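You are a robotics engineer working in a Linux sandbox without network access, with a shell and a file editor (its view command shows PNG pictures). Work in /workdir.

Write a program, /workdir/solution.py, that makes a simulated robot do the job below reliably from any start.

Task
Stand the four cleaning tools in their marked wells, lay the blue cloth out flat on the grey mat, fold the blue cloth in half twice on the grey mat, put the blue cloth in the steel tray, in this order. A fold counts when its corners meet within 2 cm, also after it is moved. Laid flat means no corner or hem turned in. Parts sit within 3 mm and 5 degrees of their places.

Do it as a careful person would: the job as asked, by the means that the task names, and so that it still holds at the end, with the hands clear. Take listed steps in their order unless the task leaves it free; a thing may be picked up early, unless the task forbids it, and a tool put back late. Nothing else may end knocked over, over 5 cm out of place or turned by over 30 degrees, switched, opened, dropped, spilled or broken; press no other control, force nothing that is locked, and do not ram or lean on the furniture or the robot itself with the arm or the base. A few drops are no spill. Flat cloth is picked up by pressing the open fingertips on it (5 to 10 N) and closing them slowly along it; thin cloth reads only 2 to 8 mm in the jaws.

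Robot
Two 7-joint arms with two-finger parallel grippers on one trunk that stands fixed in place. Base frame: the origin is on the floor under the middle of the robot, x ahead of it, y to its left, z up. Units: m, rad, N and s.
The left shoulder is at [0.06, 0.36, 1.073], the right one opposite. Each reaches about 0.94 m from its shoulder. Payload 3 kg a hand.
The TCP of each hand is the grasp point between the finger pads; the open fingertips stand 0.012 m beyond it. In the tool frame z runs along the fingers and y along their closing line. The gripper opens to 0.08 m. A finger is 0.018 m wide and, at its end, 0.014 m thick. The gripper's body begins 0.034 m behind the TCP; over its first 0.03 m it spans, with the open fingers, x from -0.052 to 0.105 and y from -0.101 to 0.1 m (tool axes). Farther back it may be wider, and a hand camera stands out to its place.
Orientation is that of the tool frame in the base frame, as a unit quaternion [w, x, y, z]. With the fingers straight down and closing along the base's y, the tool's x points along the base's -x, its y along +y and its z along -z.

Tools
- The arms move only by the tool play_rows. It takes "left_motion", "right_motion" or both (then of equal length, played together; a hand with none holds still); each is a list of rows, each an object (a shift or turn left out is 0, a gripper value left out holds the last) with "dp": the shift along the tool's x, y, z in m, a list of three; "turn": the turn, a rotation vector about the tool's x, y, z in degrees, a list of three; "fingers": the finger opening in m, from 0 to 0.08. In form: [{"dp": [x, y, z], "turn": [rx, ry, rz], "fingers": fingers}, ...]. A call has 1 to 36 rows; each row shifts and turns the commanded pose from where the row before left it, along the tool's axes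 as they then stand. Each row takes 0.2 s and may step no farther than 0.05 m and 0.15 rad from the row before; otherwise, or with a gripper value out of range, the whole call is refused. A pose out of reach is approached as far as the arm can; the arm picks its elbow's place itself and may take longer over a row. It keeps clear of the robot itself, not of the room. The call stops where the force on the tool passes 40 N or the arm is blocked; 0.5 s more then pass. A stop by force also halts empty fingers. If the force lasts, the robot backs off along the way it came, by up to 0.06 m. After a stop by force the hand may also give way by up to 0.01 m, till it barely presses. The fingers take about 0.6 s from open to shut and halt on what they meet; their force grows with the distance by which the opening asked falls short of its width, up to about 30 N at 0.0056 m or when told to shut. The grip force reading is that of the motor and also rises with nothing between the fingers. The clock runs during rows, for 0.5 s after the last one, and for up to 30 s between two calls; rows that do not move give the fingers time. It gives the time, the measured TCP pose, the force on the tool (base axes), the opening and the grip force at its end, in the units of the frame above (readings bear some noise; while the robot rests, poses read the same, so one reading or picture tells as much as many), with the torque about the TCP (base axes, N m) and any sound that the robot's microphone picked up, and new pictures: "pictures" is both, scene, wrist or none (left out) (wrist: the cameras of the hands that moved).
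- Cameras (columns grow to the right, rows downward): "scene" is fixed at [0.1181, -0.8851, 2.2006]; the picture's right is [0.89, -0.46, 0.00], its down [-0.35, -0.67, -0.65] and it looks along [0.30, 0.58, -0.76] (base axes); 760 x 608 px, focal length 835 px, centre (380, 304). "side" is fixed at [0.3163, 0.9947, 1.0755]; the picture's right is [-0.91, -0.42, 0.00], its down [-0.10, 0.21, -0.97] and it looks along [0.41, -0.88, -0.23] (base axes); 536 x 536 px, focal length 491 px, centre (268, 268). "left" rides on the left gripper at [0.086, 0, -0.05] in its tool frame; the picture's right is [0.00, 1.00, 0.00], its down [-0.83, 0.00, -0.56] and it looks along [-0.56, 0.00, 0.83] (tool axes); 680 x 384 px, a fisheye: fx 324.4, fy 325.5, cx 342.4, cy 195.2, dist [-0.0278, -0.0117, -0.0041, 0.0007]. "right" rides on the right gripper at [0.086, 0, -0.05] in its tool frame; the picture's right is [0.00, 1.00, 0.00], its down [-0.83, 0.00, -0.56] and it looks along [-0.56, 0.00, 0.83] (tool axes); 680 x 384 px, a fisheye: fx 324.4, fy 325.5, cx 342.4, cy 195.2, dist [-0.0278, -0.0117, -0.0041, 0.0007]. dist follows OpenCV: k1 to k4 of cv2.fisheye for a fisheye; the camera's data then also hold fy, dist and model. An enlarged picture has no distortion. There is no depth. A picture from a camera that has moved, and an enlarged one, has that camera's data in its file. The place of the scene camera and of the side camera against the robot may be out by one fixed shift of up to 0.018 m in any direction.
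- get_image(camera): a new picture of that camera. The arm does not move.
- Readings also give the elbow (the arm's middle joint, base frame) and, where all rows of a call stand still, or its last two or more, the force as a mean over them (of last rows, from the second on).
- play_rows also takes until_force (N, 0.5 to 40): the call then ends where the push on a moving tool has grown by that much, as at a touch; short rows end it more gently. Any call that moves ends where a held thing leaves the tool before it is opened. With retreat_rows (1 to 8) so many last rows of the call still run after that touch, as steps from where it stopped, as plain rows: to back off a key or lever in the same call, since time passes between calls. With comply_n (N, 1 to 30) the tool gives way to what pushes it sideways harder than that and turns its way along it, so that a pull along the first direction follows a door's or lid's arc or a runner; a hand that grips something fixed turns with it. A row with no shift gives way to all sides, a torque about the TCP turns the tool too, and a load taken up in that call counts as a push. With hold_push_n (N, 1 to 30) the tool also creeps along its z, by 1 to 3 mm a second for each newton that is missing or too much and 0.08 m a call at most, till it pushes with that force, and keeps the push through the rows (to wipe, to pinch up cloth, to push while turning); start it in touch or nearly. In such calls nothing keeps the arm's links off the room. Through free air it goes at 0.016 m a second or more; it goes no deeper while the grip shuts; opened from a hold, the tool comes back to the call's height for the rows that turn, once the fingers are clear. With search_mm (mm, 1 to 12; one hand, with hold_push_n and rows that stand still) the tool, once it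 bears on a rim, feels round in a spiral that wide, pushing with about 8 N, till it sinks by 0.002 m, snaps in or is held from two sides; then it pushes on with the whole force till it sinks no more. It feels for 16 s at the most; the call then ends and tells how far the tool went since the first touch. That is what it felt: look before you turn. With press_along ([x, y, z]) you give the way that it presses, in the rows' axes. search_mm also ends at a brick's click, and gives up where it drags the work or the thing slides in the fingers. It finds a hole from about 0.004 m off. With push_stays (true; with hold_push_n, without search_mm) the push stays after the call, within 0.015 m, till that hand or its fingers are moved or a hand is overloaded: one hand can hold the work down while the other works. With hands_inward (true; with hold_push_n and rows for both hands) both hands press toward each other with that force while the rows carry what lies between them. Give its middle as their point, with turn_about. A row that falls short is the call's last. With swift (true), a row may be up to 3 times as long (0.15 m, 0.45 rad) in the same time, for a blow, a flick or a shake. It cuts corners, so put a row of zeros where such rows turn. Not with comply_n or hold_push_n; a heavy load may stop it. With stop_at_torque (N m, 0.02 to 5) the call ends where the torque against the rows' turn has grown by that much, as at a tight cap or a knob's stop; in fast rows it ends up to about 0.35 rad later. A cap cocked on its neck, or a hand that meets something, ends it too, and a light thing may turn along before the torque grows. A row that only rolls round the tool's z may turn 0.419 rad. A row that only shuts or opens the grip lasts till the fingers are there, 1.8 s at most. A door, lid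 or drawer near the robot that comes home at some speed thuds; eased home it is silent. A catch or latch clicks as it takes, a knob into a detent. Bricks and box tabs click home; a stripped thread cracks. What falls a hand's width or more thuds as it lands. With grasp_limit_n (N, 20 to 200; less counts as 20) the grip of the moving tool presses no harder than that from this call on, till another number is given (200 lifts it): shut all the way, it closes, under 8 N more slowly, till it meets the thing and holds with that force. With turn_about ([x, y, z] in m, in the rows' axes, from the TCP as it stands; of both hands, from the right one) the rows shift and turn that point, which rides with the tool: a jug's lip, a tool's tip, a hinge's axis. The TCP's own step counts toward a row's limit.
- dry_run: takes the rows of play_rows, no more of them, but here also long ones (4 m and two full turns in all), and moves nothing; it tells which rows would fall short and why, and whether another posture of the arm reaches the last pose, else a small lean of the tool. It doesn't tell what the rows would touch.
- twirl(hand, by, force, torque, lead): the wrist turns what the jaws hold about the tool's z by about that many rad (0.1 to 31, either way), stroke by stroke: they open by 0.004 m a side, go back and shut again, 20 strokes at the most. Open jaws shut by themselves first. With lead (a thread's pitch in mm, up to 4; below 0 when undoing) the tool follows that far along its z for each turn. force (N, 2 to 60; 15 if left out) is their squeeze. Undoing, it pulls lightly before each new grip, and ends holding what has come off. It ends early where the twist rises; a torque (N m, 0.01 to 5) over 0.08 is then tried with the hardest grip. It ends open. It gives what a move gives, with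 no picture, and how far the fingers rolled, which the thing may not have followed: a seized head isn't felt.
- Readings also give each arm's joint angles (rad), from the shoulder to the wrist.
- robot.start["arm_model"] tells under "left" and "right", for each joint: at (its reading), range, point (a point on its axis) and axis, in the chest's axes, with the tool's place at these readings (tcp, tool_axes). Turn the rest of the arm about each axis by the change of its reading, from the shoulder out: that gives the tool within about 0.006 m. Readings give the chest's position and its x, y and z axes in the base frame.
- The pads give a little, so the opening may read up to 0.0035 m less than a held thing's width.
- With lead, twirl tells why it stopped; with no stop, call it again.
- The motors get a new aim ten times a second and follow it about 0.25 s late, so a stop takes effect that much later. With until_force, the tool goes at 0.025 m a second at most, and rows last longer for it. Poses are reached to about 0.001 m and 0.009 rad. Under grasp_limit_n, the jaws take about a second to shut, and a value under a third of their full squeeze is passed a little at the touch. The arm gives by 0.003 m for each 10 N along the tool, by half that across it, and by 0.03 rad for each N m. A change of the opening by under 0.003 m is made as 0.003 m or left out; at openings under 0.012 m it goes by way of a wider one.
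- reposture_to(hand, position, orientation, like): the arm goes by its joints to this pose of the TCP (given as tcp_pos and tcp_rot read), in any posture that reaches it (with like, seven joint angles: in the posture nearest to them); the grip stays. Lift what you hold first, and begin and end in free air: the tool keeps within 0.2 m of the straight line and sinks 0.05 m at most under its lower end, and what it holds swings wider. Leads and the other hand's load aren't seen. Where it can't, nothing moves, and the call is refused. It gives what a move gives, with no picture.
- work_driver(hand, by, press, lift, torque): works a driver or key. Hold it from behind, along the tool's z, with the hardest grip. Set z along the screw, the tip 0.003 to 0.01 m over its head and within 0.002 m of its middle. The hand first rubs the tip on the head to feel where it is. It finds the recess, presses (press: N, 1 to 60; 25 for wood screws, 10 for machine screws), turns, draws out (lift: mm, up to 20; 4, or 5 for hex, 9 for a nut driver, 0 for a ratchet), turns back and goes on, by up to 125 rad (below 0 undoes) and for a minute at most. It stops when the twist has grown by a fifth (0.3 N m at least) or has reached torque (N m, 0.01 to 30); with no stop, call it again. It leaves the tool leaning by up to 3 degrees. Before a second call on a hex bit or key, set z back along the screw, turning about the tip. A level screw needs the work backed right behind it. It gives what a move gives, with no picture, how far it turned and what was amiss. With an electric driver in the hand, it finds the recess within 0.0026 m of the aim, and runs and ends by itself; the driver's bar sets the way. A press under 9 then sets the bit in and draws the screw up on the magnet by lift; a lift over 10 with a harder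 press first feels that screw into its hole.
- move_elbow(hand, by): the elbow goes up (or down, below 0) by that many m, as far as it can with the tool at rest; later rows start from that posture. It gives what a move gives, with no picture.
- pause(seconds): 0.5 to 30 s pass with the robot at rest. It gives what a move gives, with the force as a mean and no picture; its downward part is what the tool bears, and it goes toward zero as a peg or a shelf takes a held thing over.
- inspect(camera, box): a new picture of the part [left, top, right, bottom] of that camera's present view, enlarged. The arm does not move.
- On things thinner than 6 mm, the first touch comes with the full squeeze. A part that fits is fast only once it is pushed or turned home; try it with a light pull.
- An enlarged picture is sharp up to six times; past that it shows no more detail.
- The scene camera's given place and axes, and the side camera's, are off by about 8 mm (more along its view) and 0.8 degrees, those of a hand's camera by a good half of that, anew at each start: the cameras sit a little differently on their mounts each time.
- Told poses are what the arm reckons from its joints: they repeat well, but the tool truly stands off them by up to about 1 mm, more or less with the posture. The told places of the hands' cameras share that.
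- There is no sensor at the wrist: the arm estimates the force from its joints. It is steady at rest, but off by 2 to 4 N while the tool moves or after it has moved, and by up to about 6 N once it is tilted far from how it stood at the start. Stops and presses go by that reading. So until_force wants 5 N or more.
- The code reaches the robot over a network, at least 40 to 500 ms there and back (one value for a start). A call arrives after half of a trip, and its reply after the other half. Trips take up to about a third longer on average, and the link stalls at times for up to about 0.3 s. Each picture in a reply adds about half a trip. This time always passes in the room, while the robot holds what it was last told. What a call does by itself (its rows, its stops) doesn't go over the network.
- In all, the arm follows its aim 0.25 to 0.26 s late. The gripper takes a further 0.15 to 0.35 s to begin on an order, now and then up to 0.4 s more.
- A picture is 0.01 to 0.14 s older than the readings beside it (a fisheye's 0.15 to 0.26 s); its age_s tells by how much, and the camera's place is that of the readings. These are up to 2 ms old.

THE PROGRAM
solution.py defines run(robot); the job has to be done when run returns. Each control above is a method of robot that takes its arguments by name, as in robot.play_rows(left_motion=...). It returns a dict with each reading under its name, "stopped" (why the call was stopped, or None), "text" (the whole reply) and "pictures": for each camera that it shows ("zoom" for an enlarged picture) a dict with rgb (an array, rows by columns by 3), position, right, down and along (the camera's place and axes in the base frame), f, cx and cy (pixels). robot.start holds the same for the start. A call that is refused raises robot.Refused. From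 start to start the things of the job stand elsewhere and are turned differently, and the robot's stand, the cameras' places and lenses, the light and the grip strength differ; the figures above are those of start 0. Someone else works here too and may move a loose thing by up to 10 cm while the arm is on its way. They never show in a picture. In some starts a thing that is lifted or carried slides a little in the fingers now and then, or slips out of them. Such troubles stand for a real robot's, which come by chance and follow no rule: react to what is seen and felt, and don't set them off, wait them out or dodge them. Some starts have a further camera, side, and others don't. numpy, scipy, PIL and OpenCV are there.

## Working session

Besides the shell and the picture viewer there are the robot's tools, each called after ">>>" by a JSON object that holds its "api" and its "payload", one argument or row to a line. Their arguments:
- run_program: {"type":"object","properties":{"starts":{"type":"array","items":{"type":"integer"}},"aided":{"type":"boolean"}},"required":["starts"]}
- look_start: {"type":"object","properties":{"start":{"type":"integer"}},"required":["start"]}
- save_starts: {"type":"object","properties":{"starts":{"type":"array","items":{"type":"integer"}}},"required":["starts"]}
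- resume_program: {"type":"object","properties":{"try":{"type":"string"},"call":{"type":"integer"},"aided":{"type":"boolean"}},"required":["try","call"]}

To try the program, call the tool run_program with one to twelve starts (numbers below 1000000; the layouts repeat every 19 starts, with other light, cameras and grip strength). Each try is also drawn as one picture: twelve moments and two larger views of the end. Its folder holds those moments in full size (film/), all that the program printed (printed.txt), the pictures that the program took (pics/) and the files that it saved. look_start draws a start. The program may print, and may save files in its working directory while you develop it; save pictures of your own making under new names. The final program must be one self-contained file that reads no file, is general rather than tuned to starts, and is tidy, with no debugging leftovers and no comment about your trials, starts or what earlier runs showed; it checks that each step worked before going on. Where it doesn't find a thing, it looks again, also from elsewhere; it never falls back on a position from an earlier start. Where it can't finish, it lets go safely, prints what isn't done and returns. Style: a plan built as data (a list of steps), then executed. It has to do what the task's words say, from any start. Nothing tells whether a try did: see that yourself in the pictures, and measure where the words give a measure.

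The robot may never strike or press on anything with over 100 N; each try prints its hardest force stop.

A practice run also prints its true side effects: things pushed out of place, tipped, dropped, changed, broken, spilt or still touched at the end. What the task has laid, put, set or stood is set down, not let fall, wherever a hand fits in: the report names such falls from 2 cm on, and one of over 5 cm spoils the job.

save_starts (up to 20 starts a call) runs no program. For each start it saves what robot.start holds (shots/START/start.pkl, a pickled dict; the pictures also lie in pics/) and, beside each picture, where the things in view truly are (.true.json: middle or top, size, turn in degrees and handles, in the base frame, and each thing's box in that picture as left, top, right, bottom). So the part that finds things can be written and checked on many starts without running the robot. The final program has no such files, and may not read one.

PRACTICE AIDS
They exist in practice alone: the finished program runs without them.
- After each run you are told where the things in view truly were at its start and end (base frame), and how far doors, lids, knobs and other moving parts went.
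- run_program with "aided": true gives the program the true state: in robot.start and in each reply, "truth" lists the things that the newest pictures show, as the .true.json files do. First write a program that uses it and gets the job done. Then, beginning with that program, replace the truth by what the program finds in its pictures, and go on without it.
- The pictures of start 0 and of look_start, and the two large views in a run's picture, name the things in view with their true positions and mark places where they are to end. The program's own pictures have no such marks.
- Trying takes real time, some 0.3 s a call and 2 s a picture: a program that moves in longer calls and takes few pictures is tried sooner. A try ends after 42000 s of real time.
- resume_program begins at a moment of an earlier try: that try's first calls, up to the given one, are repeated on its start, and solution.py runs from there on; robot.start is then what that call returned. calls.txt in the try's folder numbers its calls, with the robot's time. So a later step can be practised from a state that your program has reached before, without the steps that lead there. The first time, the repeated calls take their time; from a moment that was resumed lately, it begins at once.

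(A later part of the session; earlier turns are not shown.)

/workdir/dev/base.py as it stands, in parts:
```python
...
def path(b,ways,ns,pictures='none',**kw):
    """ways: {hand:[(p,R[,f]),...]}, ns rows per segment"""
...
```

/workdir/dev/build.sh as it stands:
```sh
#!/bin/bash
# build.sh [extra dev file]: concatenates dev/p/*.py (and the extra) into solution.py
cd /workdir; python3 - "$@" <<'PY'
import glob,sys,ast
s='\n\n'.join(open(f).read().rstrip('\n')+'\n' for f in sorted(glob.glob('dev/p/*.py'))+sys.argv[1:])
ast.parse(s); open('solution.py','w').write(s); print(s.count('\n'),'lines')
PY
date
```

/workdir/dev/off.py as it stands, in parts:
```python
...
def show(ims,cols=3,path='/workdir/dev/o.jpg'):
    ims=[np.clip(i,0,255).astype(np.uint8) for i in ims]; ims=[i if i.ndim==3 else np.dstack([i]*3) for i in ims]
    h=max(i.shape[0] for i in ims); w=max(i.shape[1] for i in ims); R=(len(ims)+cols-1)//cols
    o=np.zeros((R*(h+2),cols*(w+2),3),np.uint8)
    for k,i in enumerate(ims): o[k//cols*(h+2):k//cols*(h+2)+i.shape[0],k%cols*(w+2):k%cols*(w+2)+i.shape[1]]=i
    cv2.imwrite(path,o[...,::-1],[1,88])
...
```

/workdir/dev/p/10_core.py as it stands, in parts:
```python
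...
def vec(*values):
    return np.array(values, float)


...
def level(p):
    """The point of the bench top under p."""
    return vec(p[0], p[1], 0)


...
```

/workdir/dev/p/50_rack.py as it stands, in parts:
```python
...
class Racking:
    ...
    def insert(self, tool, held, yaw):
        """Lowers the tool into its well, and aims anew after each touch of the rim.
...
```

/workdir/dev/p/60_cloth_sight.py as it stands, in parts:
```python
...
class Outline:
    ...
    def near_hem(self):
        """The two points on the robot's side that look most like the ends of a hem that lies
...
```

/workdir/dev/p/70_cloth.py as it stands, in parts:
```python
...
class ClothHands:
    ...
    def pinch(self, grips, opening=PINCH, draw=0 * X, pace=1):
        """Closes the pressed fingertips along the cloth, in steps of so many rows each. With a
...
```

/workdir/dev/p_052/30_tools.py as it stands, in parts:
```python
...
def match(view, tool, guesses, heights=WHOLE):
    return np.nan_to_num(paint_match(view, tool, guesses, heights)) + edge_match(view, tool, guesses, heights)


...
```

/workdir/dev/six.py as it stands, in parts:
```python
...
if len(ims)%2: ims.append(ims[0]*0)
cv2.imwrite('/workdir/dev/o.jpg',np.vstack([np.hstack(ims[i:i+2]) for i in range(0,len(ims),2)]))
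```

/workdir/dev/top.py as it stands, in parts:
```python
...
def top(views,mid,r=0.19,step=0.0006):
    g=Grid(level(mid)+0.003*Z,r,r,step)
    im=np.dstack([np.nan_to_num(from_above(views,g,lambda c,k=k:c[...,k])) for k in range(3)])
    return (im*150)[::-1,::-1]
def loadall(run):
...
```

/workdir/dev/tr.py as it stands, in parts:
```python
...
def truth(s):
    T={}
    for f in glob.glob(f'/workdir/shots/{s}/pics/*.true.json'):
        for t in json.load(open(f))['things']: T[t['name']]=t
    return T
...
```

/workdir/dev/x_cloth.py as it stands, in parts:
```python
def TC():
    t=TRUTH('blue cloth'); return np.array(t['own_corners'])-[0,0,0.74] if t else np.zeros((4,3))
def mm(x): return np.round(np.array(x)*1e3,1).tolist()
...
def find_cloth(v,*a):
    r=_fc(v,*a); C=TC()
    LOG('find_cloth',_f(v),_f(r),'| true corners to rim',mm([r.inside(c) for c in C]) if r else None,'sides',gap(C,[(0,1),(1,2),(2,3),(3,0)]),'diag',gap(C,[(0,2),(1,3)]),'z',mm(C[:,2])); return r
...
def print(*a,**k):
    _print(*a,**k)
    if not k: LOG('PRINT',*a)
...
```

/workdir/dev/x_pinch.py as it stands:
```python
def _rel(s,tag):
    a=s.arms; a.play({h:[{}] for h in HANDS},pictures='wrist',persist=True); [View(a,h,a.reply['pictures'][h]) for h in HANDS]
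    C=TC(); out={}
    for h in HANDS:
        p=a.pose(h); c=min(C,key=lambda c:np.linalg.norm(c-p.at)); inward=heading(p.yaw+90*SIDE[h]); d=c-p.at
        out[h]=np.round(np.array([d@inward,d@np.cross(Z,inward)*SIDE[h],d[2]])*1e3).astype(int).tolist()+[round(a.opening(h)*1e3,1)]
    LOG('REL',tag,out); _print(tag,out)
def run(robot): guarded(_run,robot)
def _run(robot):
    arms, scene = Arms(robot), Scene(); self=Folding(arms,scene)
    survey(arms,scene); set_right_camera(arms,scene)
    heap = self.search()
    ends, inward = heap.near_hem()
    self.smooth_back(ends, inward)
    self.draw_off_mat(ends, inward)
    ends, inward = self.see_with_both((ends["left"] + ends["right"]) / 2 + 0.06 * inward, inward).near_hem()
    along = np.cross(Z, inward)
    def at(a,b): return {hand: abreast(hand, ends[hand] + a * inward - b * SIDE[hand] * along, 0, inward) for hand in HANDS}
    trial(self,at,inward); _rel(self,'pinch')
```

>>> {"api": "run_program", "payload": {
  "starts": [11,30,49,68,87,106,125,144],
  "aided": true
}}

```text
start 11: the program ran to its end; ended at 103 s after 48 calls; force stops 0; side effects: ck cloth is still touched; picture: runs/061_start11/film.png
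truly, at the start (base frame, m): dust blower middle [0.499, 0.408, 0.797], turned 115.0 degrees; dropper bottle middle [0.567, 0.418, 0.785], turned 75.0 degrees; swab tube middle [0.844, 0.401, 0.789], turned -60.0 degrees; lens brush middle [0.719, 0.486, 0.791], turned -106.0 degrees; blue cloth middle [0.551, -0.213, 0.746], its own corners [[0.476, -0.318, 0.741], [0.627, -0.367, 0.741], [0.552, -0.127, 0.746], [0.489, -0.054, 0.743]], 51% lying open; grey mat top [0.668, 0.115, 0.742], turned -90.0 degrees; steel tray top [0.813, -0.21, 0.744], turned -90.0 degrees; steel tray middle [0.813, -0.21, 0.752], turned -90.0 degrees; thumb nut middle [0.668, 0.648, 0.746], turned 90.0 degrees; thumb nut middle [0.738, 0.648, 0.746], turned 90.0 degrees
truly, at the end (base frame, m): dust blower middle [0.499, 0.408, 0.797], turned 115.0 degrees; dropper bottle middle [0.567, 0.418, 0.785], turned 75.0 degrees; swab tube middle [0.844, 0.401, 0.789], turned -60.0 degrees; lens brush middle [0.719, 0.486, 0.791], turned -106.0 degrees; blue cloth middle [0.57, -0.216, 0.746], its own corners [[0.496, -0.338, 0.741], [0.637, -0.374, 0.741], [0.616, -0.124, 0.741], [0.487, -0.07, 0.753]], 70% lying open; grey mat top [0.668, 0.115, 0.742], turned -90.0 degrees; steel tray top [0.813, -0.21, 0.744], turned -90.0 degrees; steel tray middle [0.813, -0.21, 0.752], turned -90.0 degrees
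pinch {'left': [0, 16, -1, 2.2], 'right': [-1, 17, -12, 10.1]}

start 30: the program ran to its end; ended at 122 s after 49 calls; force stops 0; side effects: ck cloth is still touched; picture: runs/061_start30/film.png
truly, at the start (base frame, m): dust blower middle [0.499, 0.408, 0.797], turned 115.0 degrees; dropper bottle middle [0.567, 0.418, 0.785], turned 75.0 degrees; swab tube middle [0.844, 0.401, 0.789], turned -60.0 degrees; lens brush middle [0.719, 0.486, 0.791], turned -106.0 degrees; blue cloth middle [0.551, -0.213, 0.746], its own corners [[0.476, -0.318, 0.741], [0.627, -0.367, 0.741], [0.552, -0.127, 0.746], [0.489, -0.054, 0.743]], 51% lying open; grey mat top [0.668, 0.115, 0.742], turned -90.0 degrees; steel tray top [0.813, -0.21, 0.744], turned -90.0 degrees
truly, at the end (base frame, m): dust blower middle [0.499, 0.408, 0.797], turned 115.0 degrees; dropper bottle middle [0.567, 0.418, 0.785], turned 75.0 degrees; swab tube middle [0.844, 0.401, 0.789], turned -60.0 degrees; lens brush middle [0.719, 0.486, 0.791], turned -106.0 degrees; blue cloth middle [0.568, -0.216, 0.745], its own corners [[0.495, -0.33, 0.74], [0.638, -0.373, 0.741], [0.614, -0.123, 0.741], [0.471, -0.072, 0.74]], 70% lying open; grey mat top [0.668, 0.115, 0.742], turned -90.0 degrees; steel tray top [0.813, -0.21, 0.744], turned -90.0 degrees; steel tray middle [0.813, -0.21, 0.752], turned -90.0 degrees
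pinch {'left': [-11, 15, -13, 1.9], 'right': [-2, 5, -14, 2.5]}

start 49: the program ran to its end; ended at 116 s after 49 calls; force stops 0; side effects: ck cloth is still touched; picture: runs/061_start49/film.png
truly, at the start (base frame, m): dust blower middle [0.499, 0.408, 0.797], turned 115.0 degrees; dropper bottle middle [0.567, 0.418, 0.785], turned 75.0 degrees; swab tube middle [0.844, 0.401, 0.789], turned -60.0 degrees; lens brush middle [0.719, 0.486, 0.791], turned -106.0 degrees; blue cloth middle [0.551, -0.213, 0.746], its own corners [[0.476, -0.318, 0.741], [0.627, -0.367, 0.741], [0.552, -0.127, 0.746], [0.489, -0.054, 0.743]], 51% lying open; grey mat top [0.668, 0.115, 0.742], turned -90.0 degrees; steel tray top [0.813, -0.21, 0.744], turned -90.0 degrees; steel tray middle [0.813, -0.21, 0.752], turned -90.0 degrees
truly, at the end (base frame, m): dust blower middle [0.499, 0.408, 0.797], turned 115.0 degrees; dropper bottle middle [0.567, 0.418, 0.785], turned 75.0 degrees; swab tube middle [0.844, 0.401, 0.789], turned -60.0 degrees; lens brush middle [0.719, 0.486, 0.791], turned -106.0 degrees; blue cloth middle [0.57, -0.216, 0.746], its own corners [[0.493, -0.338, 0.741], [0.64, -0.373, 0.741], [0.616, -0.124, 0.741], [0.478, -0.074, 0.741]], 70% lying open; grey mat top [0.668, 0.115, 0.742], turned -90.0 degrees; steel tray top [0.813, -0.21, 0.744], turned -90.0 degrees; steel tray middle [0.813, -0.21, 0.752], turned -90.0 degrees
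pinch {'left': [-4, 16, -14, 10.2], 'right': [-4, 14, -13, 9.9]}

start 68: the program ran to its end; ended at 118 s after 49 calls; force stops 0; side effects: ck cloth is still touched; picture: runs/061_start68/film.png
truly, at the start (base frame, m): dust blower middle [0.499, 0.408, 0.797], turned 115.0 degrees; dropper bottle middle [0.567, 0.418, 0.785], turned 75.0 degrees; swab tube middle [0.844, 0.401, 0.789], turned -60.0 degrees; lens brush middle [0.719, 0.486, 0.791], turned -106.0 degrees; blue cloth middle [0.551, -0.213, 0.746], its own corners [[0.476, -0.318, 0.741], [0.627, -0.367, 0.741], [0.552, -0.127, 0.746], [0.489, -0.054, 0.743]], 51% lying open; grey mat top [0.668, 0.115, 0.742], turned -90.0 degrees; steel tray top [0.813, -0.21, 0.744], turned -90.0 degrees; steel tray middle [0.813, -0.21, 0.752], turned -90.0 degrees; thumb nut middle [0.668, 0.648, 0.746], turned 90.0 degrees
truly, at the end (base frame, m): dust blower middle [0.499, 0.408, 0.797], turned 115.0 degrees; dropper bottle middle [0.567, 0.418, 0.785], turned 75.0 degrees; swab tube middle [0.844, 0.401, 0.789], turned -60.0 degrees; lens brush middle [0.719, 0.486, 0.791], turned -106.0 degrees; blue cloth middle [0.569, -0.216, 0.745], its own corners [[0.494, -0.338, 0.741], [0.638, -0.374, 0.741], [0.614, -0.123, 0.741], [0.484, -0.075, 0.753]], 71% lying open; grey mat top [0.668, 0.115, 0.742], turned -90.0 degrees; steel tray top [0.813, -0.21, 0.744], turned -90.0 degrees; steel tray middle [0.813, -0.21, 0.752], turned -90.0 degrees
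pinch {'left': [0, 13, 0, 2.1], 'right': [-1, 15, -12, 10.1]}

start 87: the program ran to its end; ended at 105 s after 46 calls; force stops 0; side effects: ck cloth is still touched; picture: runs/061_start87/film.png
truly, at the start (base frame, m): dust blower middle [0.499, 0.408, 0.797], turned 115.0 degrees; dropper bottle middle [0.567, 0.418, 0.785], turned 75.0 degrees; swab tube middle [0.844, 0.401, 0.789], turned -60.0 degrees; lens brush middle [0.719, 0.486, 0.791], turned -106.0 degrees; blue cloth middle [0.551, -0.213, 0.746], its own corners [[0.476, -0.318, 0.741], [0.627, -0.367, 0.741], [0.552, -0.127, 0.746], [0.489, -0.054, 0.743]], 51% lying open; grey mat top [0.668, 0.115, 0.742], turned -90.0 degrees; steel tray top [0.813, -0.21, 0.744], turned -90.0 degrees; steel tray middle [0.813, -0.21, 0.752], turned -90.0 degrees
truly, at the end (base frame, m): dust blower middle [0.499, 0.408, 0.797], turned 115.0 degrees; dropper bottle middle [0.567, 0.418, 0.785], turned 75.0 degrees; swab tube middle [0.844, 0.401, 0.789], turned -60.0 degrees; lens brush middle [0.719, 0.486, 0.791], turned -106.0 degrees; blue cloth middle [0.569, -0.216, 0.745], its own corners [[0.493, -0.339, 0.741], [0.637, -0.374, 0.741], [0.615, -0.125, 0.741], [0.484, -0.075, 0.748]], 69% lying open; grey mat top [0.668, 0.115, 0.742], turned -90.0 degrees; steel tray top [0.813, -0.21, 0.744], turned -90.0 degrees; steel tray middle [0.813, -0.21, 0.752], turned -90.0 degrees
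pinch {'left': [-1, 13, -6, 2.2], 'right': [-3, 16, -13, 9.9]}

start 106: the program ran to its end; ended at 102 s after 45 calls; force stops 0; side effects: ck cloth is still touched; picture: runs/061_start106/film.png
truly, at the start (base frame, m): dust blower middle [0.499, 0.408, 0.797], turned 115.0 degrees; dropper bottle middle [0.567, 0.418, 0.785], turned 75.0 degrees; swab tube middle [0.844, 0.401, 0.789], turned -60.0 degrees; lens brush middle [0.719, 0.485, 0.791], turned -106.0 degrees; blue cloth middle [0.55, -0.213, 0.746], its own corners [[0.476, -0.319, 0.741], [0.627, -0.367, 0.741], [0.552, -0.128, 0.746], [0.489, -0.054, 0.743]], 51% lying open; grey mat top [0.668, 0.115, 0.742], turned -90.0 degrees; steel tray top [0.813, -0.21, 0.744], turned -90.0 degrees; steel tray middle [0.813, -0.21, 0.752], turned -90.0 degrees; thumb nut middle [0.668, 0.648, 0.746], turned 90.0 degrees; thumb nut middle [0.738, 0.648, 0.746], turned 90.0 degrees; thumb nut middle [0.808, 0.648, 0.746], turned 90.0 degrees
truly, at the end (base frame, m): dust blower middle [0.499, 0.408, 0.797], turned 115.0 degrees; dropper bottle middle [0.567, 0.418, 0.785], turned 75.0 degrees; swab tube middle [0.844, 0.401, 0.789], turned -60.0 degrees; lens brush middle [0.719, 0.485, 0.791], turned -106.0 degrees; blue cloth middle [0.57, -0.214, 0.746], its own corners [[0.494, -0.338, 0.74], [0.644, -0.371, 0.741], [0.61, -0.122, 0.741], [0.484, -0.078, 0.743]], 68% lying open; grey mat top [0.668, 0.115, 0.742], turned -90.0 degrees; steel tray top [0.813, -0.21, 0.744], turned -90.0 degrees; steel tray middle [0.813, -0.21, 0.752], turned -90.0 degrees
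pinch {'left': [0, 12, -13, 2.0], 'right': [-3, 15, -15, 10.1]}

start 125: the program ran to its end; ended at 100 s after 46 calls; force stops 0; side effects: ck cloth is still touched; picture: runs/061_start125/film.png
truly, at the start (base frame, m): dust blower middle [0.499, 0.408, 0.797], turned 115.0 degrees; dropper bottle middle [0.567, 0.418, 0.785], turned 75.0 degrees; swab tube middle [0.844, 0.401, 0.789], turned -60.0 degrees; lens brush middle [0.719, 0.486, 0.791], turned -106.0 degrees; blue cloth middle [0.551, -0.213, 0.746], its own corners [[0.476, -0.318, 0.741], [0.627, -0.367, 0.741], [0.552, -0.127, 0.746], [0.489, -0.054, 0.743]], 51% lying open; grey mat top [0.668, 0.115, 0.742], turned -90.0 degrees; steel tray top [0.813, -0.21, 0.744], turned -90.0 degrees; steel tray middle [0.813, -0.21, 0.752], turned -90.0 degrees
truly, at the end (base frame, m): dust blower middle [0.499, 0.408, 0.797], turned 115.0 degrees; dropper bottle middle [0.567, 0.418, 0.785], turned 75.0 degrees; swab tube middle [0.844, 0.401, 0.789], turned -60.0 degrees; lens brush middle [0.719, 0.486, 0.791], turned -106.0 degrees; blue cloth middle [0.572, -0.214, 0.745], its own corners [[0.488, -0.34, 0.74], [0.639, -0.373, 0.741], [0.62, -0.122, 0.741], [0.485, -0.071, 0.742]], 70% lying open; grey mat top [0.668, 0.115, 0.742], turned -90.0 degrees; steel tray top [0.813, -0.21, 0.744], turned -90.0 degrees; steel tray middle [0.813, -0.21, 0.752], turned -90.0 degrees
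pinch {'left': [-4, 16, -12, 10.8], 'right': [-11, 18, -14, 2.1]}

start 144: the program ran to its end; ended at 106 s after 50 calls; force stops 0; side effects: ck cloth is still touched; picture: runs/061_start144/film.png
truly, at the start (base frame, m): dust blower middle [0.499, 0.408, 0.797], turned 115.0 degrees; dropper bottle middle [0.567, 0.418, 0.785], turned 75.0 degrees; swab tube middle [0.844, 0.401, 0.789], turned -60.0 degrees; lens brush middle [0.719, 0.486, 0.791], turned -106.0 degrees; blue cloth middle [0.551, -0.213, 0.746], its own corners [[0.476, -0.318, 0.741], [0.627, -0.367, 0.741], [0.552, -0.127, 0.746], [0.489, -0.054, 0.743]], 51% lying open; grey mat top [0.668, 0.115, 0.742], turned -90.0 degrees; steel tray top [0.813, -0.21, 0.744], turned -90.0 degrees; steel tray middle [0.813, -0.21, 0.752], turned -90.0 degrees; thumb nut middle [0.668, 0.648, 0.746], turned 90.0 degrees
truly, at the end (base frame, m): dust blower middle [0.499, 0.408, 0.797], turned 115.0 degrees; dropper bottle middle [0.567, 0.418, 0.785], turned 75.0 degrees; swab tube middle [0.844, 0.401, 0.789], turned -60.0 degrees; lens brush middle [0.719, 0.486, 0.791], turned -106.0 degrees; blue cloth middle [0.571, -0.216, 0.745], its own corners [[0.493, -0.337, 0.74], [0.64, -0.373, 0.741], [0.619, -0.125, 0.741], [0.485, -0.073, 0.742]], 71% lying open; grey mat top [0.668, 0.115, 0.742], turned -90.0 degrees; steel tray top [0.813, -0.21, 0.744], turned -90.0 degrees; steel tray middle [0.813, -0.21, 0.752], turned -90.0 degrees
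pinch {'left': [-1, 17, -11, 2.0], 'right': [-3, 13, -13, 9.2]}
```

```bash
cd /workdir; cat > /tmp/x_v.py <<'E'
def trial(self,at,inward):
    self.pinch(at(0.009,0.015),opening=0.036,pace=4)
E
dev/build.sh dev/x_log.py dev/x_cloth.py dev/x_pinch.py /tmp/x_v.py
```

```text
1775 lines
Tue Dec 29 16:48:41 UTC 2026
```

>>> {"api": "run_program", "payload": {
  "starts": [11,30,49,68,87,106,125,144],
  "aided": true
}}

```text
start 11: the program ran to its end; ended at 100 s after 47 calls; force stops 0; side effects: ck cloth is still touched; picture: runs/062_start11/film.png
truly, at the start (base frame, m): dust blower middle [0.499, 0.408, 0.797], turned 115.0 degrees; dropper bottle middle [0.567, 0.418, 0.785], turned 75.0 degrees; swab tube middle [0.844, 0.401, 0.789], turned -60.0 degrees; lens brush middle [0.719, 0.486, 0.791], turned -106.0 degrees; blue cloth middle [0.551, -0.213, 0.746], its own corners [[0.476, -0.318, 0.741], [0.627, -0.367, 0.741], [0.552, -0.127, 0.746], [0.489, -0.054, 0.743]], 51% lying open; grey mat top [0.668, 0.115, 0.742], turned -90.0 degrees; steel tray top [0.813, -0.21, 0.744], turned -90.0 degrees; steel tray middle [0.813, -0.21, 0.752], turned -90.0 degrees; thumb nut middle [0.668, 0.648, 0.746], turned 90.0 degrees; thumb nut middle [0.738, 0.648, 0.746], turned 90.0 degrees
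truly, at the end (base frame, m): dust blower middle [0.499, 0.408, 0.797], turned 115.0 degrees; dropper bottle middle [0.567, 0.418, 0.785], turned 75.0 degrees; swab tube middle [0.844, 0.401, 0.789], turned -60.0 degrees; lens brush middle [0.719, 0.486, 0.791], turned -106.0 degrees; blue cloth middle [0.571, -0.215, 0.745], its own corners [[0.489, -0.342, 0.742], [0.637, -0.372, 0.741], [0.619, -0.123, 0.741], [0.481, -0.07, 0.74]], 71% lying open; grey mat top [0.668, 0.115, 0.742], turned -90.0 degrees; steel tray top [0.813, -0.21, 0.744], turned -90.0 degrees; steel tray middle [0.813, -0.21, 0.752], turned -90.0 degrees
pinch {'left': [0, 16, -13, 2.0], 'right': [-1, 18, -11, 2.0]}

start 30: the program ran to its end; ended at 111 s after 45 calls; force stops 0; side effects: ck cloth is still touched; picture: runs/062_start30/film.png
truly, at the start (base frame, m): dust blower middle [0.499, 0.408, 0.797], turned 115.0 degrees; dropper bottle middle [0.567, 0.418, 0.785], turned 75.0 degrees; swab tube middle [0.844, 0.401, 0.789], turned -60.0 degrees; lens brush middle [0.719, 0.486, 0.791], turned -106.0 degrees; blue cloth middle [0.551, -0.213, 0.746], its own corners [[0.476, -0.318, 0.741], [0.627, -0.367, 0.741], [0.552, -0.127, 0.746], [0.489, -0.054, 0.743]], 51% lying open; grey mat top [0.668, 0.115, 0.742], turned -90.0 degrees; steel tray top [0.813, -0.21, 0.744], turned -90.0 degrees
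truly, at the end (base frame, m): dust blower middle [0.499, 0.408, 0.797], turned 115.0 degrees; dropper bottle middle [0.567, 0.418, 0.785], turned 75.0 degrees; swab tube middle [0.844, 0.401, 0.789], turned -60.0 degrees; lens brush middle [0.719, 0.486, 0.791], turned -106.0 degrees; blue cloth middle [0.57, -0.216, 0.745], its own corners [[0.49, -0.339, 0.741], [0.639, -0.374, 0.741], [0.62, -0.123, 0.741], [0.479, -0.071, 0.74]], 72% lying open; grey mat top [0.668, 0.115, 0.742], turned -90.0 degrees; steel tray top [0.813, -0.21, 0.744], turned -90.0 degrees; steel tray middle [0.813, -0.21, 0.752], turned -90.0 degrees
pinch {'left': [0, 16, -13, 1.9], 'right': [0, 15, -13, 1.9]}

start 49: the program ran to its end; ended at 108 s after 47 calls; force stops 0; side effects: ck cloth is still touched; picture: runs/062_start49/film.png
truly, at the start (base frame, m): dust blower middle [0.499, 0.408, 0.797], turned 115.0 degrees; dropper bottle middle [0.567, 0.418, 0.785], turned 75.0 degrees; swab tube middle [0.844, 0.401, 0.789], turned -60.0 degrees; lens brush middle [0.719, 0.486, 0.791], turned -106.0 degrees; blue cloth middle [0.551, -0.213, 0.746], its own corners [[0.476, -0.318, 0.741], [0.627, -0.367, 0.741], [0.552, -0.127, 0.746], [0.489, -0.054, 0.743]], 51% lying open; grey mat top [0.668, 0.115, 0.742], turned -90.0 degrees; steel tray top [0.813, -0.21, 0.744], turned -90.0 degrees; steel tray middle [0.813, -0.21, 0.752], turned -90.0 degrees
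truly, at the end (base frame, m): dust blower middle [0.499, 0.408, 0.797], turned 115.0 degrees; dropper bottle middle [0.567, 0.418, 0.785], turned 75.0 degrees; swab tube middle [0.844, 0.401, 0.789], turned -60.0 degrees; lens brush middle [0.719, 0.486, 0.791], turned -106.0 degrees; blue cloth middle [0.571, -0.216, 0.745], its own corners [[0.49, -0.34, 0.741], [0.644, -0.373, 0.741], [0.619, -0.123, 0.741], [0.477, -0.089, 0.761]], 74% lying open; grey mat top [0.668, 0.115, 0.742], turned -90.0 degrees; steel tray top [0.813, -0.21, 0.744], turned -90.0 degrees; steel tray middle [0.813, -0.21, 0.752], turned -90.0 degrees
pinch {'left': [0, -1, 6, 1.9], 'right': [0, 17, -13, 1.9]}

start 68: the program ran to its end; ended at 118 s after 50 calls; force stops 0; side effects: ck cloth is still touched; picture: runs/062_start68/film.png
truly, at the start (base frame, m): dust blower middle [0.499, 0.408, 0.797], turned 115.0 degrees; dropper bottle middle [0.567, 0.418, 0.785], turned 75.0 degrees; swab tube middle [0.844, 0.401, 0.789], turned -60.0 degrees; lens brush middle [0.719, 0.486, 0.791], turned -106.0 degrees; blue cloth middle [0.551, -0.213, 0.746], its own corners [[0.476, -0.318, 0.741], [0.627, -0.367, 0.741], [0.552, -0.127, 0.746], [0.489, -0.054, 0.743]], 51% lying open; grey mat top [0.668, 0.115, 0.742], turned -90.0 degrees; steel tray top [0.813, -0.21, 0.744], turned -90.0 degrees; steel tray middle [0.813, -0.21, 0.752], turned -90.0 degrees; thumb nut middle [0.668, 0.648, 0.746], turned 90.0 degrees
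truly, at the end (base frame, m): dust blower middle [0.499, 0.408, 0.797], turned 115.0 degrees; dropper bottle middle [0.567, 0.418, 0.785], turned 75.0 degrees; swab tube middle [0.844, 0.401, 0.789], turned -60.0 degrees; lens brush middle [0.719, 0.486, 0.791], turned -106.0 degrees; blue cloth middle [0.569, -0.217, 0.744], its own corners [[0.489, -0.342, 0.741], [0.641, -0.374, 0.741], [0.617, -0.123, 0.741], [0.475, -0.09, 0.761]], 73% lying open; grey mat top [0.668, 0.115, 0.742], turned -90.0 degrees; steel tray top [0.813, -0.21, 0.744], turned -90.0 degrees; steel tray middle [0.813, -0.21, 0.752], turned -90.0 degrees
pinch {'left': [0, 0, 8, 1.7], 'right': [0, 16, -12, 2.1]}

start 87: the program ran to its end; ended at 108 s after 47 calls; force stops 0; side effects: ck cloth is still touched; picture: runs/062_start87/film.png
truly, at the start (base frame, m): dust blower middle [0.499, 0.408, 0.797], turned 115.0 degrees; dropper bottle middle [0.567, 0.418, 0.785], turned 75.0 degrees; swab tube middle [0.844, 0.401, 0.789], turned -60.0 degrees; lens brush middle [0.719, 0.486, 0.791], turned -106.0 degrees; blue cloth middle [0.551, -0.213, 0.746], its own corners [[0.476, -0.318, 0.741], [0.627, -0.367, 0.741], [0.552, -0.127, 0.746], [0.489, -0.054, 0.743]], 51% lying open; grey mat top [0.668, 0.115, 0.742], turned -90.0 degrees; steel tray top [0.813, -0.21, 0.744], turned -90.0 degrees; steel tray middle [0.813, -0.21, 0.752], turned -90.0 degrees
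truly, at the end (base frame, m): dust blower middle [0.499, 0.408, 0.797], turned 115.0 degrees; dropper bottle middle [0.567, 0.418, 0.785], turned 75.0 degrees; swab tube middle [0.844, 0.401, 0.789], turned -60.0 degrees; lens brush middle [0.719, 0.486, 0.791], turned -106.0 degrees; blue cloth middle [0.571, -0.215, 0.745], its own corners [[0.489, -0.338, 0.741], [0.639, -0.373, 0.741], [0.619, -0.124, 0.741], [0.477, -0.072, 0.74]], 72% lying open; grey mat top [0.668, 0.115, 0.742], turned -90.0 degrees; steel tray top [0.813, -0.21, 0.744], turned -90.0 degrees; steel tray middle [0.813, -0.21, 0.752], turned -90.0 degrees
pinch {'left': [0, 16, -13, 1.9], 'right': [-1, 15, -13, 1.9]}

start 106: the program ran to its end; ended at 103 s after 46 calls; force stops 0; side effects: ck cloth is still touched; picture: runs/062_start106/film.png
truly, at the start (base frame, m): dust blower middle [0.499, 0.408, 0.797], turned 115.0 degrees; dropper bottle middle [0.567, 0.418, 0.785], turned 75.0 degrees; swab tube middle [0.844, 0.401, 0.789], turned -60.0 degrees; lens brush middle [0.719, 0.485, 0.791], turned -106.0 degrees; blue cloth middle [0.55, -0.213, 0.746], its own corners [[0.476, -0.319, 0.741], [0.627, -0.367, 0.741], [0.552, -0.128, 0.746], [0.489, -0.054, 0.743]], 51% lying open; grey mat top [0.668, 0.115, 0.742], turned -90.0 degrees; steel tray top [0.813, -0.21, 0.744], turned -90.0 degrees; steel tray middle [0.813, -0.21, 0.752], turned -90.0 degrees; thumb nut middle [0.668, 0.648, 0.746], turned 90.0 degrees; thumb nut middle [0.738, 0.648, 0.746], turned 90.0 degrees; thumb nut middle [0.808, 0.648, 0.746], turned 90.0 degrees
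truly, at the end (base frame, m): dust blower middle [0.499, 0.408, 0.797], turned 115.0 degrees; dropper bottle middle [0.567, 0.418, 0.785], turned 75.0 degrees; swab tube middle [0.844, 0.401, 0.789], turned -60.0 degrees; lens brush middle [0.719, 0.485, 0.791], turned -106.0 degrees; blue cloth middle [0.569, -0.216, 0.745], its own corners [[0.492, -0.341, 0.741], [0.634, -0.375, 0.741], [0.615, -0.128, 0.741], [0.473, -0.075, 0.749]], 71% lying open; grey mat top [0.668, 0.115, 0.742], turned -90.0 degrees; steel tray top [0.813, -0.21, 0.744], turned -90.0 degrees; steel tray middle [0.813, -0.21, 0.752], turned -90.0 degrees
pinch {'left': [-1, 17, -5, 2.0], 'right': [0, 15, -12, 2.0]}

start 125: the program ran to its end; ended at 101 s after 46 calls; force stops 0; side effects: ck cloth is still touched; picture: runs/062_start125/film.png
truly, at the start (base frame, m): dust blower middle [0.499, 0.408, 0.797], turned 115.0 degrees; dropper bottle middle [0.567, 0.418, 0.785], turned 75.0 degrees; swab tube middle [0.844, 0.401, 0.789], turned -60.0 degrees; lens brush middle [0.719, 0.486, 0.791], turned -106.0 degrees; blue cloth middle [0.551, -0.213, 0.746], its own corners [[0.476, -0.318, 0.741], [0.627, -0.367, 0.741], [0.552, -0.127, 0.746], [0.489, -0.054, 0.743]], 51% lying open; grey mat top [0.668, 0.115, 0.742], turned -90.0 degrees; steel tray top [0.813, -0.21, 0.744], turned -90.0 degrees; steel tray middle [0.813, -0.21, 0.752], turned -90.0 degrees
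truly, at the end (base frame, m): dust blower middle [0.499, 0.408, 0.797], turned 115.0 degrees; dropper bottle middle [0.567, 0.418, 0.785], turned 75.0 degrees; swab tube middle [0.844, 0.401, 0.789], turned -60.0 degrees; lens brush middle [0.719, 0.486, 0.791], turned -106.0 degrees; blue cloth middle [0.569, -0.216, 0.744], its own corners [[0.489, -0.339, 0.741], [0.636, -0.374, 0.741], [0.618, -0.123, 0.741], [0.477, -0.089, 0.758]], 73% lying open; grey mat top [0.668, 0.115, 0.742], turned -90.0 degrees; steel tray top [0.813, -0.21, 0.744], turned -90.0 degrees; steel tray middle [0.813, -0.21, 0.752], turned -90.0 degrees
pinch {'left': [0, -2, 5, 2.1], 'right': [0, 14, -12, 2.1]}

start 144: the program ran to its end; ended at 104 s after 48 calls; force stops 0; side effects: ck cloth is still touched; picture: runs/062_start144/film.png
truly, at the start (base frame, m): dust blower middle [0.499, 0.408, 0.797], turned 115.0 degrees; dropper bottle middle [0.567, 0.418, 0.785], turned 75.0 degrees; swab tube middle [0.844, 0.401, 0.789], turned -60.0 degrees; lens brush middle [0.719, 0.486, 0.791], turned -106.0 degrees; blue cloth middle [0.551, -0.213, 0.746], its own corners [[0.476, -0.318, 0.741], [0.627, -0.367, 0.741], [0.552, -0.127, 0.746], [0.489, -0.054, 0.743]], 51% lying open; grey mat top [0.668, 0.115, 0.742], turned -90.0 degrees; steel tray top [0.813, -0.21, 0.744], turned -90.0 degrees; steel tray middle [0.813, -0.21, 0.752], turned -90.0 degrees; thumb nut middle [0.668, 0.648, 0.746], turned 90.0 degrees
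truly, at the end (base frame, m): dust blower middle [0.499, 0.408, 0.797], turned 115.0 degrees; dropper bottle middle [0.567, 0.418, 0.785], turned 75.0 degrees; swab tube middle [0.844, 0.401, 0.789], turned -60.0 degrees; lens brush middle [0.719, 0.486, 0.791], turned -106.0 degrees; blue cloth middle [0.571, -0.216, 0.745], its own corners [[0.49, -0.341, 0.741], [0.64, -0.374, 0.741], [0.617, -0.125, 0.741], [0.477, -0.085, 0.765]], 72% lying open; grey mat top [0.668, 0.115, 0.742], turned -90.0 degrees; steel tray top [0.813, -0.21, 0.744], turned -90.0 degrees; steel tray middle [0.813, -0.21, 0.752], turned -90.0 degrees
pinch {'left': [0, 4, 11, 1.8], 'right': [0, 16, -13, 2.0]}
```

```bash
cd /workdir/dev; cat > /tmp/t.py <<'E'
import sys; sys.path.insert(0,'/workdir/dev')
from top import *
import re,os
ims=[]
for run in [os.path.basename(d) for d in sorted(glob.glob('/workdir/runs/053_start*'))+sorted(glob.glob('/workdir/runs/044_start5[0-6]'))]+['062_start11','062_start49','062_start68','062_start87','062_start125']:
    L=open(f'/workdir/runs/{run}/log.txt').read().split('\n')
    hs=[int(re.match(r'\[(\d+)',l).group(1)) for l in L if '   hem' in l]
    V=loadall(run); vs=V[hs[1]]; C=np.array(vs[0].truth['blue cloth']['own_corners']); c=level(C[3])
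    o=find_cloth(vs,c+vec(0.06,-0.13,0),0.26,0.26); ends,inw=o.near_hem(); al=np.cross(Z,inw)
    R=(o.rim-ends['left'])@np.array([inw,al]).T*1e3
    hem=[np.median(R[(abs(R[:,1]+d)<1.5)&(R[:,0]<25),0]) for d in (10,23,46,69,92)]
    side=[np.median(R[(abs(R[:,0]-d)<1.5)&(R[:,1]>-40),1]) for d in (10,23,46,69,92)]
    print(f'{run:14}',int(run.split('start')[1])%19,'true-seen',((c-ends['left'])@np.array([inw,al]).T*1e3).round(1),'hem',np.round(hem,1),'side',np.round(side,1))
    im=np.ascontiguousarray(np.clip(top(vs,c+vec(0.05,-0.05,0),0.08,0.0007),0,255).astype(np.uint8)); cv2.putText(im,run,(5,15),0,0.5,(255,255,0)); ims.append(im)
show(ims,6)
E
python3 /tmp/t.py
```

```text
053_start125   11 true-seen [0.2 0.8] hem [-0.4  0.1 -0.   1.   2.1] side [ 2.2  2.3  0.1 -1.2 -6.5]
053_start49    11 true-seen [-0.8  0.7] hem [-1.4 -0.5 -0.2  0.2  1.3] side [ 0.5  1.3 -0.7 -2.  -6.5]
053_start57    0 true-seen [-1.7 -1.7] hem [-1.2 -1.8 -1.2 -0.6 -0.9] side [  0.6   0.9  -1.8  -3.6 -13. ]
053_start58    1 true-seen [-2.  1.] hem [-1.8 -1.5 -1.9 -1.4 -1. ] side [  0.8   0.3  -2.5  -7.2 -28.8]
053_start59    2 true-seen [-2.4 -2.4] hem [-1.9 -2.1 -2.2 -2.2 -1.6] side [  0.1   0.7  -2.8  -5.9 -29.3]
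053_start60    3 true-seen [ 0.7 -0.8] hem [-1.2 -1.6 -2.2 -2.6 -2.5] side [  0.8   0.5  -2.9  -6.6 -30.1]
053_start61    4 true-seen [ 0.7 -1. ] hem [-1.8 -2.4 -3.2 -3.2 -3.2] side [  0.    0.3  -3.7  -7.7 -30.2]
053_start62    5 true-seen [0.7 0.4] hem [-0.7  0.1  0.4  0.7  1.8] side [  1.8   2.7  -0.2  -2.7 -10.4]
053_start63    6 true-seen [-0.  -0.1] hem [-1.2 -1.8 -2.  -2.1 -1.5] side [  0.6   0.1  -2.5  -6.7 -28.5]
053_start64    7 true-seen [-0.9 -0.4] hem [-2.4 -2.7 -2.5 -2.9 -2.5] side [ -0.    0.2  -2.8  -8.3 -28.6]
053_start65    8 true-seen [-2.  -1.6] hem [-2.3 -2.3 -2.3 -2.1 -1.8] side [  0.2   0.1  -2.9  -6.9 -31.2]
053_start68    11 true-seen [-2.   0.3] hem [-1.6 -0.5 -0.5  1.   1.8] side [ 1.   1.3 -0.3 -2.8 -8.8]
044_start50    12 true-seen [-0.1  0.7] hem [-1.1 -1.3 -1.8 -2.1 -1.7] side [  0.7   0.7  -2.2  -6.8 -29. ]
044_start51    13 true-seen [-0.8 -1.7] hem [-1.6 -1.6 -2.3 -2.3 -2.3] side [  0.3   0.3  -2.9  -8.8 -27.6]
044_start52    14 true-seen [-0.8 -1.7] hem [-1.7 -1.9 -2.2 -1.7 -1.3] side [ -0.3  -0.   -2.8  -5.5 -28.6]
044_start53    15 true-seen [-0.3 -1.4] hem [-1.1 -1.5 -1.8 -2.1 -1.7] side [  0.7   0.4  -2.4  -6.7 -30.2]
044_start54    16 true-seen [-1.2 -0.6] hem [-2.2 -1.7 -2.1 -1.8 -2.2] side [  0.4   0.1  -2.7  -6.  -29.6]
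044_start55    17 true-seen [-3.2 -0.3] hem [-1.9 -1.9 -1.5 -1.8 -1.4] side [  0.4   0.7  -2.1  -5.2 -29.2]
044_start56    18 true-seen [-2.9 -2.1] hem [-2.4 -2.2 -2.4 -2.5 -1.9] side [  0.2  -0.4  -3.   -7.1 -28.5]
062_start11    11 true-seen [-2.  -1.3] hem [-1.5 -0.8 -0.4  0.4  2. ] side [ 0.3  1.4 -1.  -4.2 -9.8]
062_start49    11 true-seen [-1.1 -0.1] hem [-0.8 -0.7  0.5  0.8  2. ] side [ 0.5  1.4 -0.6 -1.8 -6.7]
062_start68    11 true-seen [-1.4 -0.3] hem [-1.1 -0.3  0.9  2.   3.2] side [ 1.   1.9 -0.1 -0.5 -3.4]
062_start87    11 true-seen [-1.   0.7] hem [-0.7  0.2  0.8  1.4  2.7] side [ 0.6  1.6 -0.2 -1.3 -7.1]
062_start125   11 true-seen [0.1 0.3] hem [-1.2 -0.2  0.3  0.8  2.1] side [ 1.7  2.   0.  -1.1 -5.4]
```

View /workdir/dev/o.jpg

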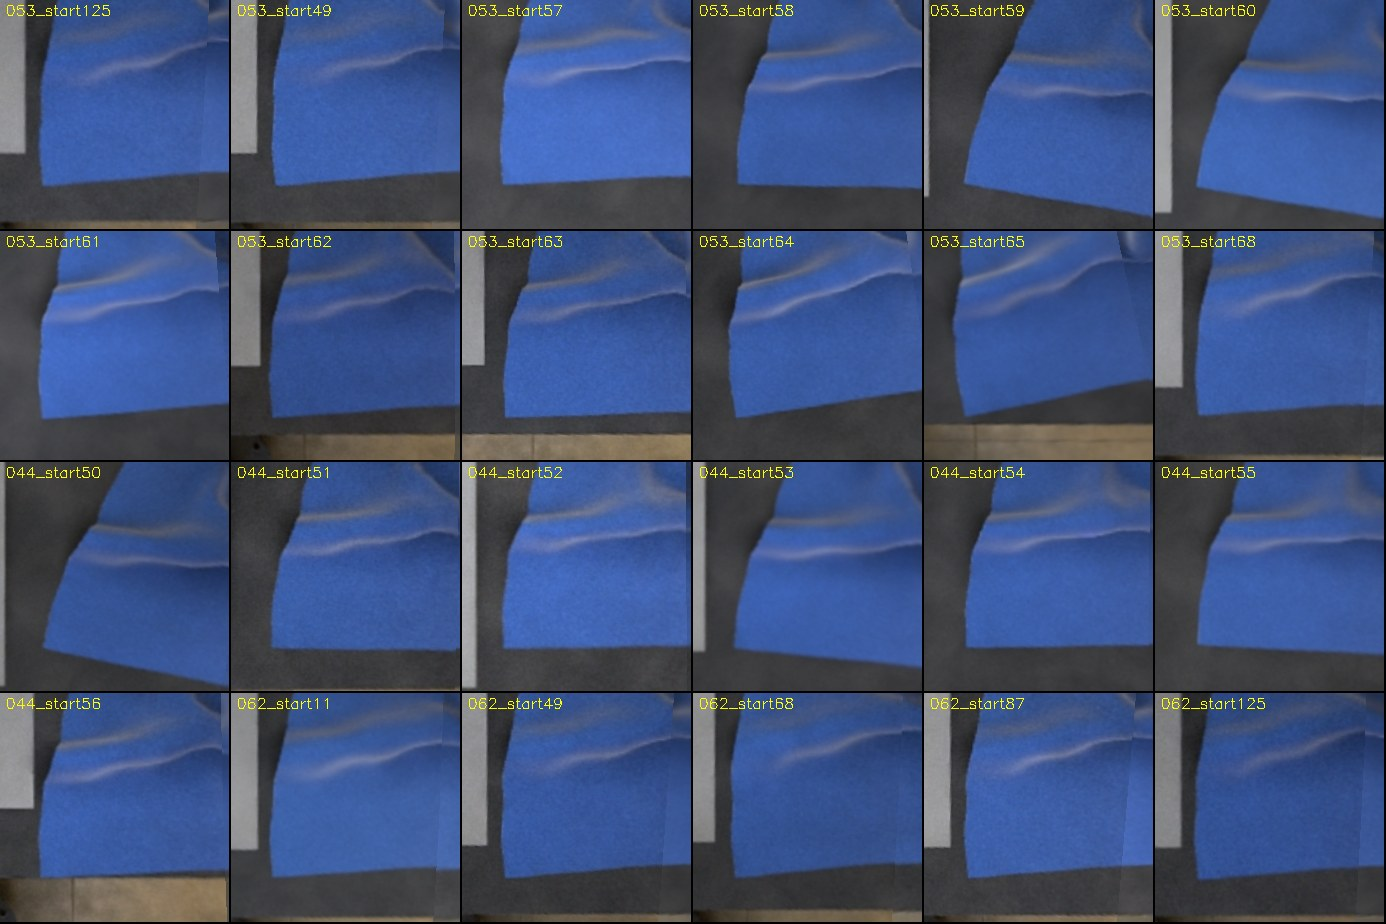

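```bash
cd /workdir; for d in runs/053_start* runs/044_start5[0-6] runs/040_start49; do s=${d##*start}; echo "$d L$((s%19)) $(grep -B1 '   hem' $d/log.txt | grep find_cloth | head -2 | sed -E 's/.*area ([0-9.]+).*sides (\[[^]]*\]).* z (.*)/\1 \2/' | tr '\n' ' ')"; done; cd dev; python3 - <<'E'
import sys; sys.path.insert(0,'/workdir/dev')
from top import *
import re
ims=[]
for run in ('053_start49','053_start58','053_start62','053_start57'):
    L=open(f'/workdir/runs/{run}/log.txt').read().split('\n')
    hs=[int(re.match(r'\[(\d+)',l).group(1)) for l in L if '   hem' in l]
    V=loadall(run)
    for n in hs[:2]:
        vs=V[n]; C=np.array(vs[0].truth['blue cloth']['own_corners']); c=level(C[3])
        im=np.ascontiguousarray(np.clip(top(vs,c+vec(0.08,-0.14,0),0.18,0.0009),0,255).astype(np.uint8)); cv2.putText(im,run,(5,15),0,0.5,(255,255,0)); ims.append(im)
show(ims,4)
E
```

```text
runs/053_start125 L11 0.505 [158.8, 251.5, 96.5, 264.3] 0.702 [165.5, 248.9, 163.5, 266.4] 
runs/053_start49 L11 0.504 [158.8, 251.5, 96.5, 264.3] 0.693 [162.6, 249.6, 164.1, 266.4] 
runs/053_start57 L0 0.506 [159.6, 249.7, 96.6, 263.1] 0.664 [161.0, 248.1, 154.4, 260.3] 
runs/053_start58 L1 0.507 [158.8, 248.4, 97.2, 264.2] 0.656 [162.3, 242.7, 148.5, 262.0] 
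runs/053_start59 L2 0.502 [159.2, 249.0, 97.2, 264.2] 0.659 [157.0, 245.3, 148.7, 261.6] 
runs/053_start60 L3 0.504 [159.7, 249.2, 97.2, 263.9] 0.653 [157.9, 239.9, 150.4, 261.2] 
runs/053_start61 L4 0.503 [159.7, 249.2, 96.5, 262.9] 0.651 [157.3, 241.3, 149.1, 261.2] 
runs/053_start62 L5 0.504 [162.3, 249.0, 97.4, 266.0] 0.673 [157.1, 244.4, 155.2, 270.5] 
runs/053_start63 L6 0.505 [159.4, 248.4, 96.7, 264.0] 0.651 [156.5, 242.1, 151.8, 261.2] 
runs/053_start64 L7 0.509 [159.1, 248.6, 97.4, 264.5] 0.649 [156.6, 245.0, 148.1, 262.2] 
runs/053_start65 L8 0.502 [160.3, 249.2, 97.9, 265.0] 0.663 [162.4, 241.4, 151.3, 261.8] 
runs/053_start68 L11 0.507 [158.8, 251.5, 96.5, 264.3] 0.689 [161.6, 248.6, 161.0, 267.2] 
runs/044_start50 L12 0.505 [159.2, 248.5, 97.5, 263.6] 0.652 [157.5, 241.1, 151.8, 260.8] 
runs/044_start51 L13 0.503 [158.9, 248.3, 96.5, 264.0] 0.651 [159.1, 246.6, 147.2, 262.0] 
runs/044_start52 L14 0.511 [161.0, 250.3, 96.7, 265.0] 0.652 [158.9, 244.9, 149.1, 262.0] 
runs/044_start53 L15 0.504 [160.3, 249.2, 97.4, 263.8] 0.661 [160.1, 242.1, 150.4, 261.2] 
runs/044_start54 L16 0.506 [159.6, 248.7, 97.3, 266.0] 0.656 [158.4, 239.9, 151.6, 263.0] 
runs/044_start55 L17 0.505 [160.7, 250.6, 95.9, 265.5] 0.659 [160.0, 243.1, 150.8, 263.3] 
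runs/044_start56 L18 0.502 [160.1, 249.2, 97.3, 265.1] 0.662 [161.5, 241.0, 151.8, 262.3] 
runs/040_start49 L11 0.504 [158.8, 251.5, 96.5, 264.3] 0.664 [163.8, 244.3, 152.5, 261.1] 
```

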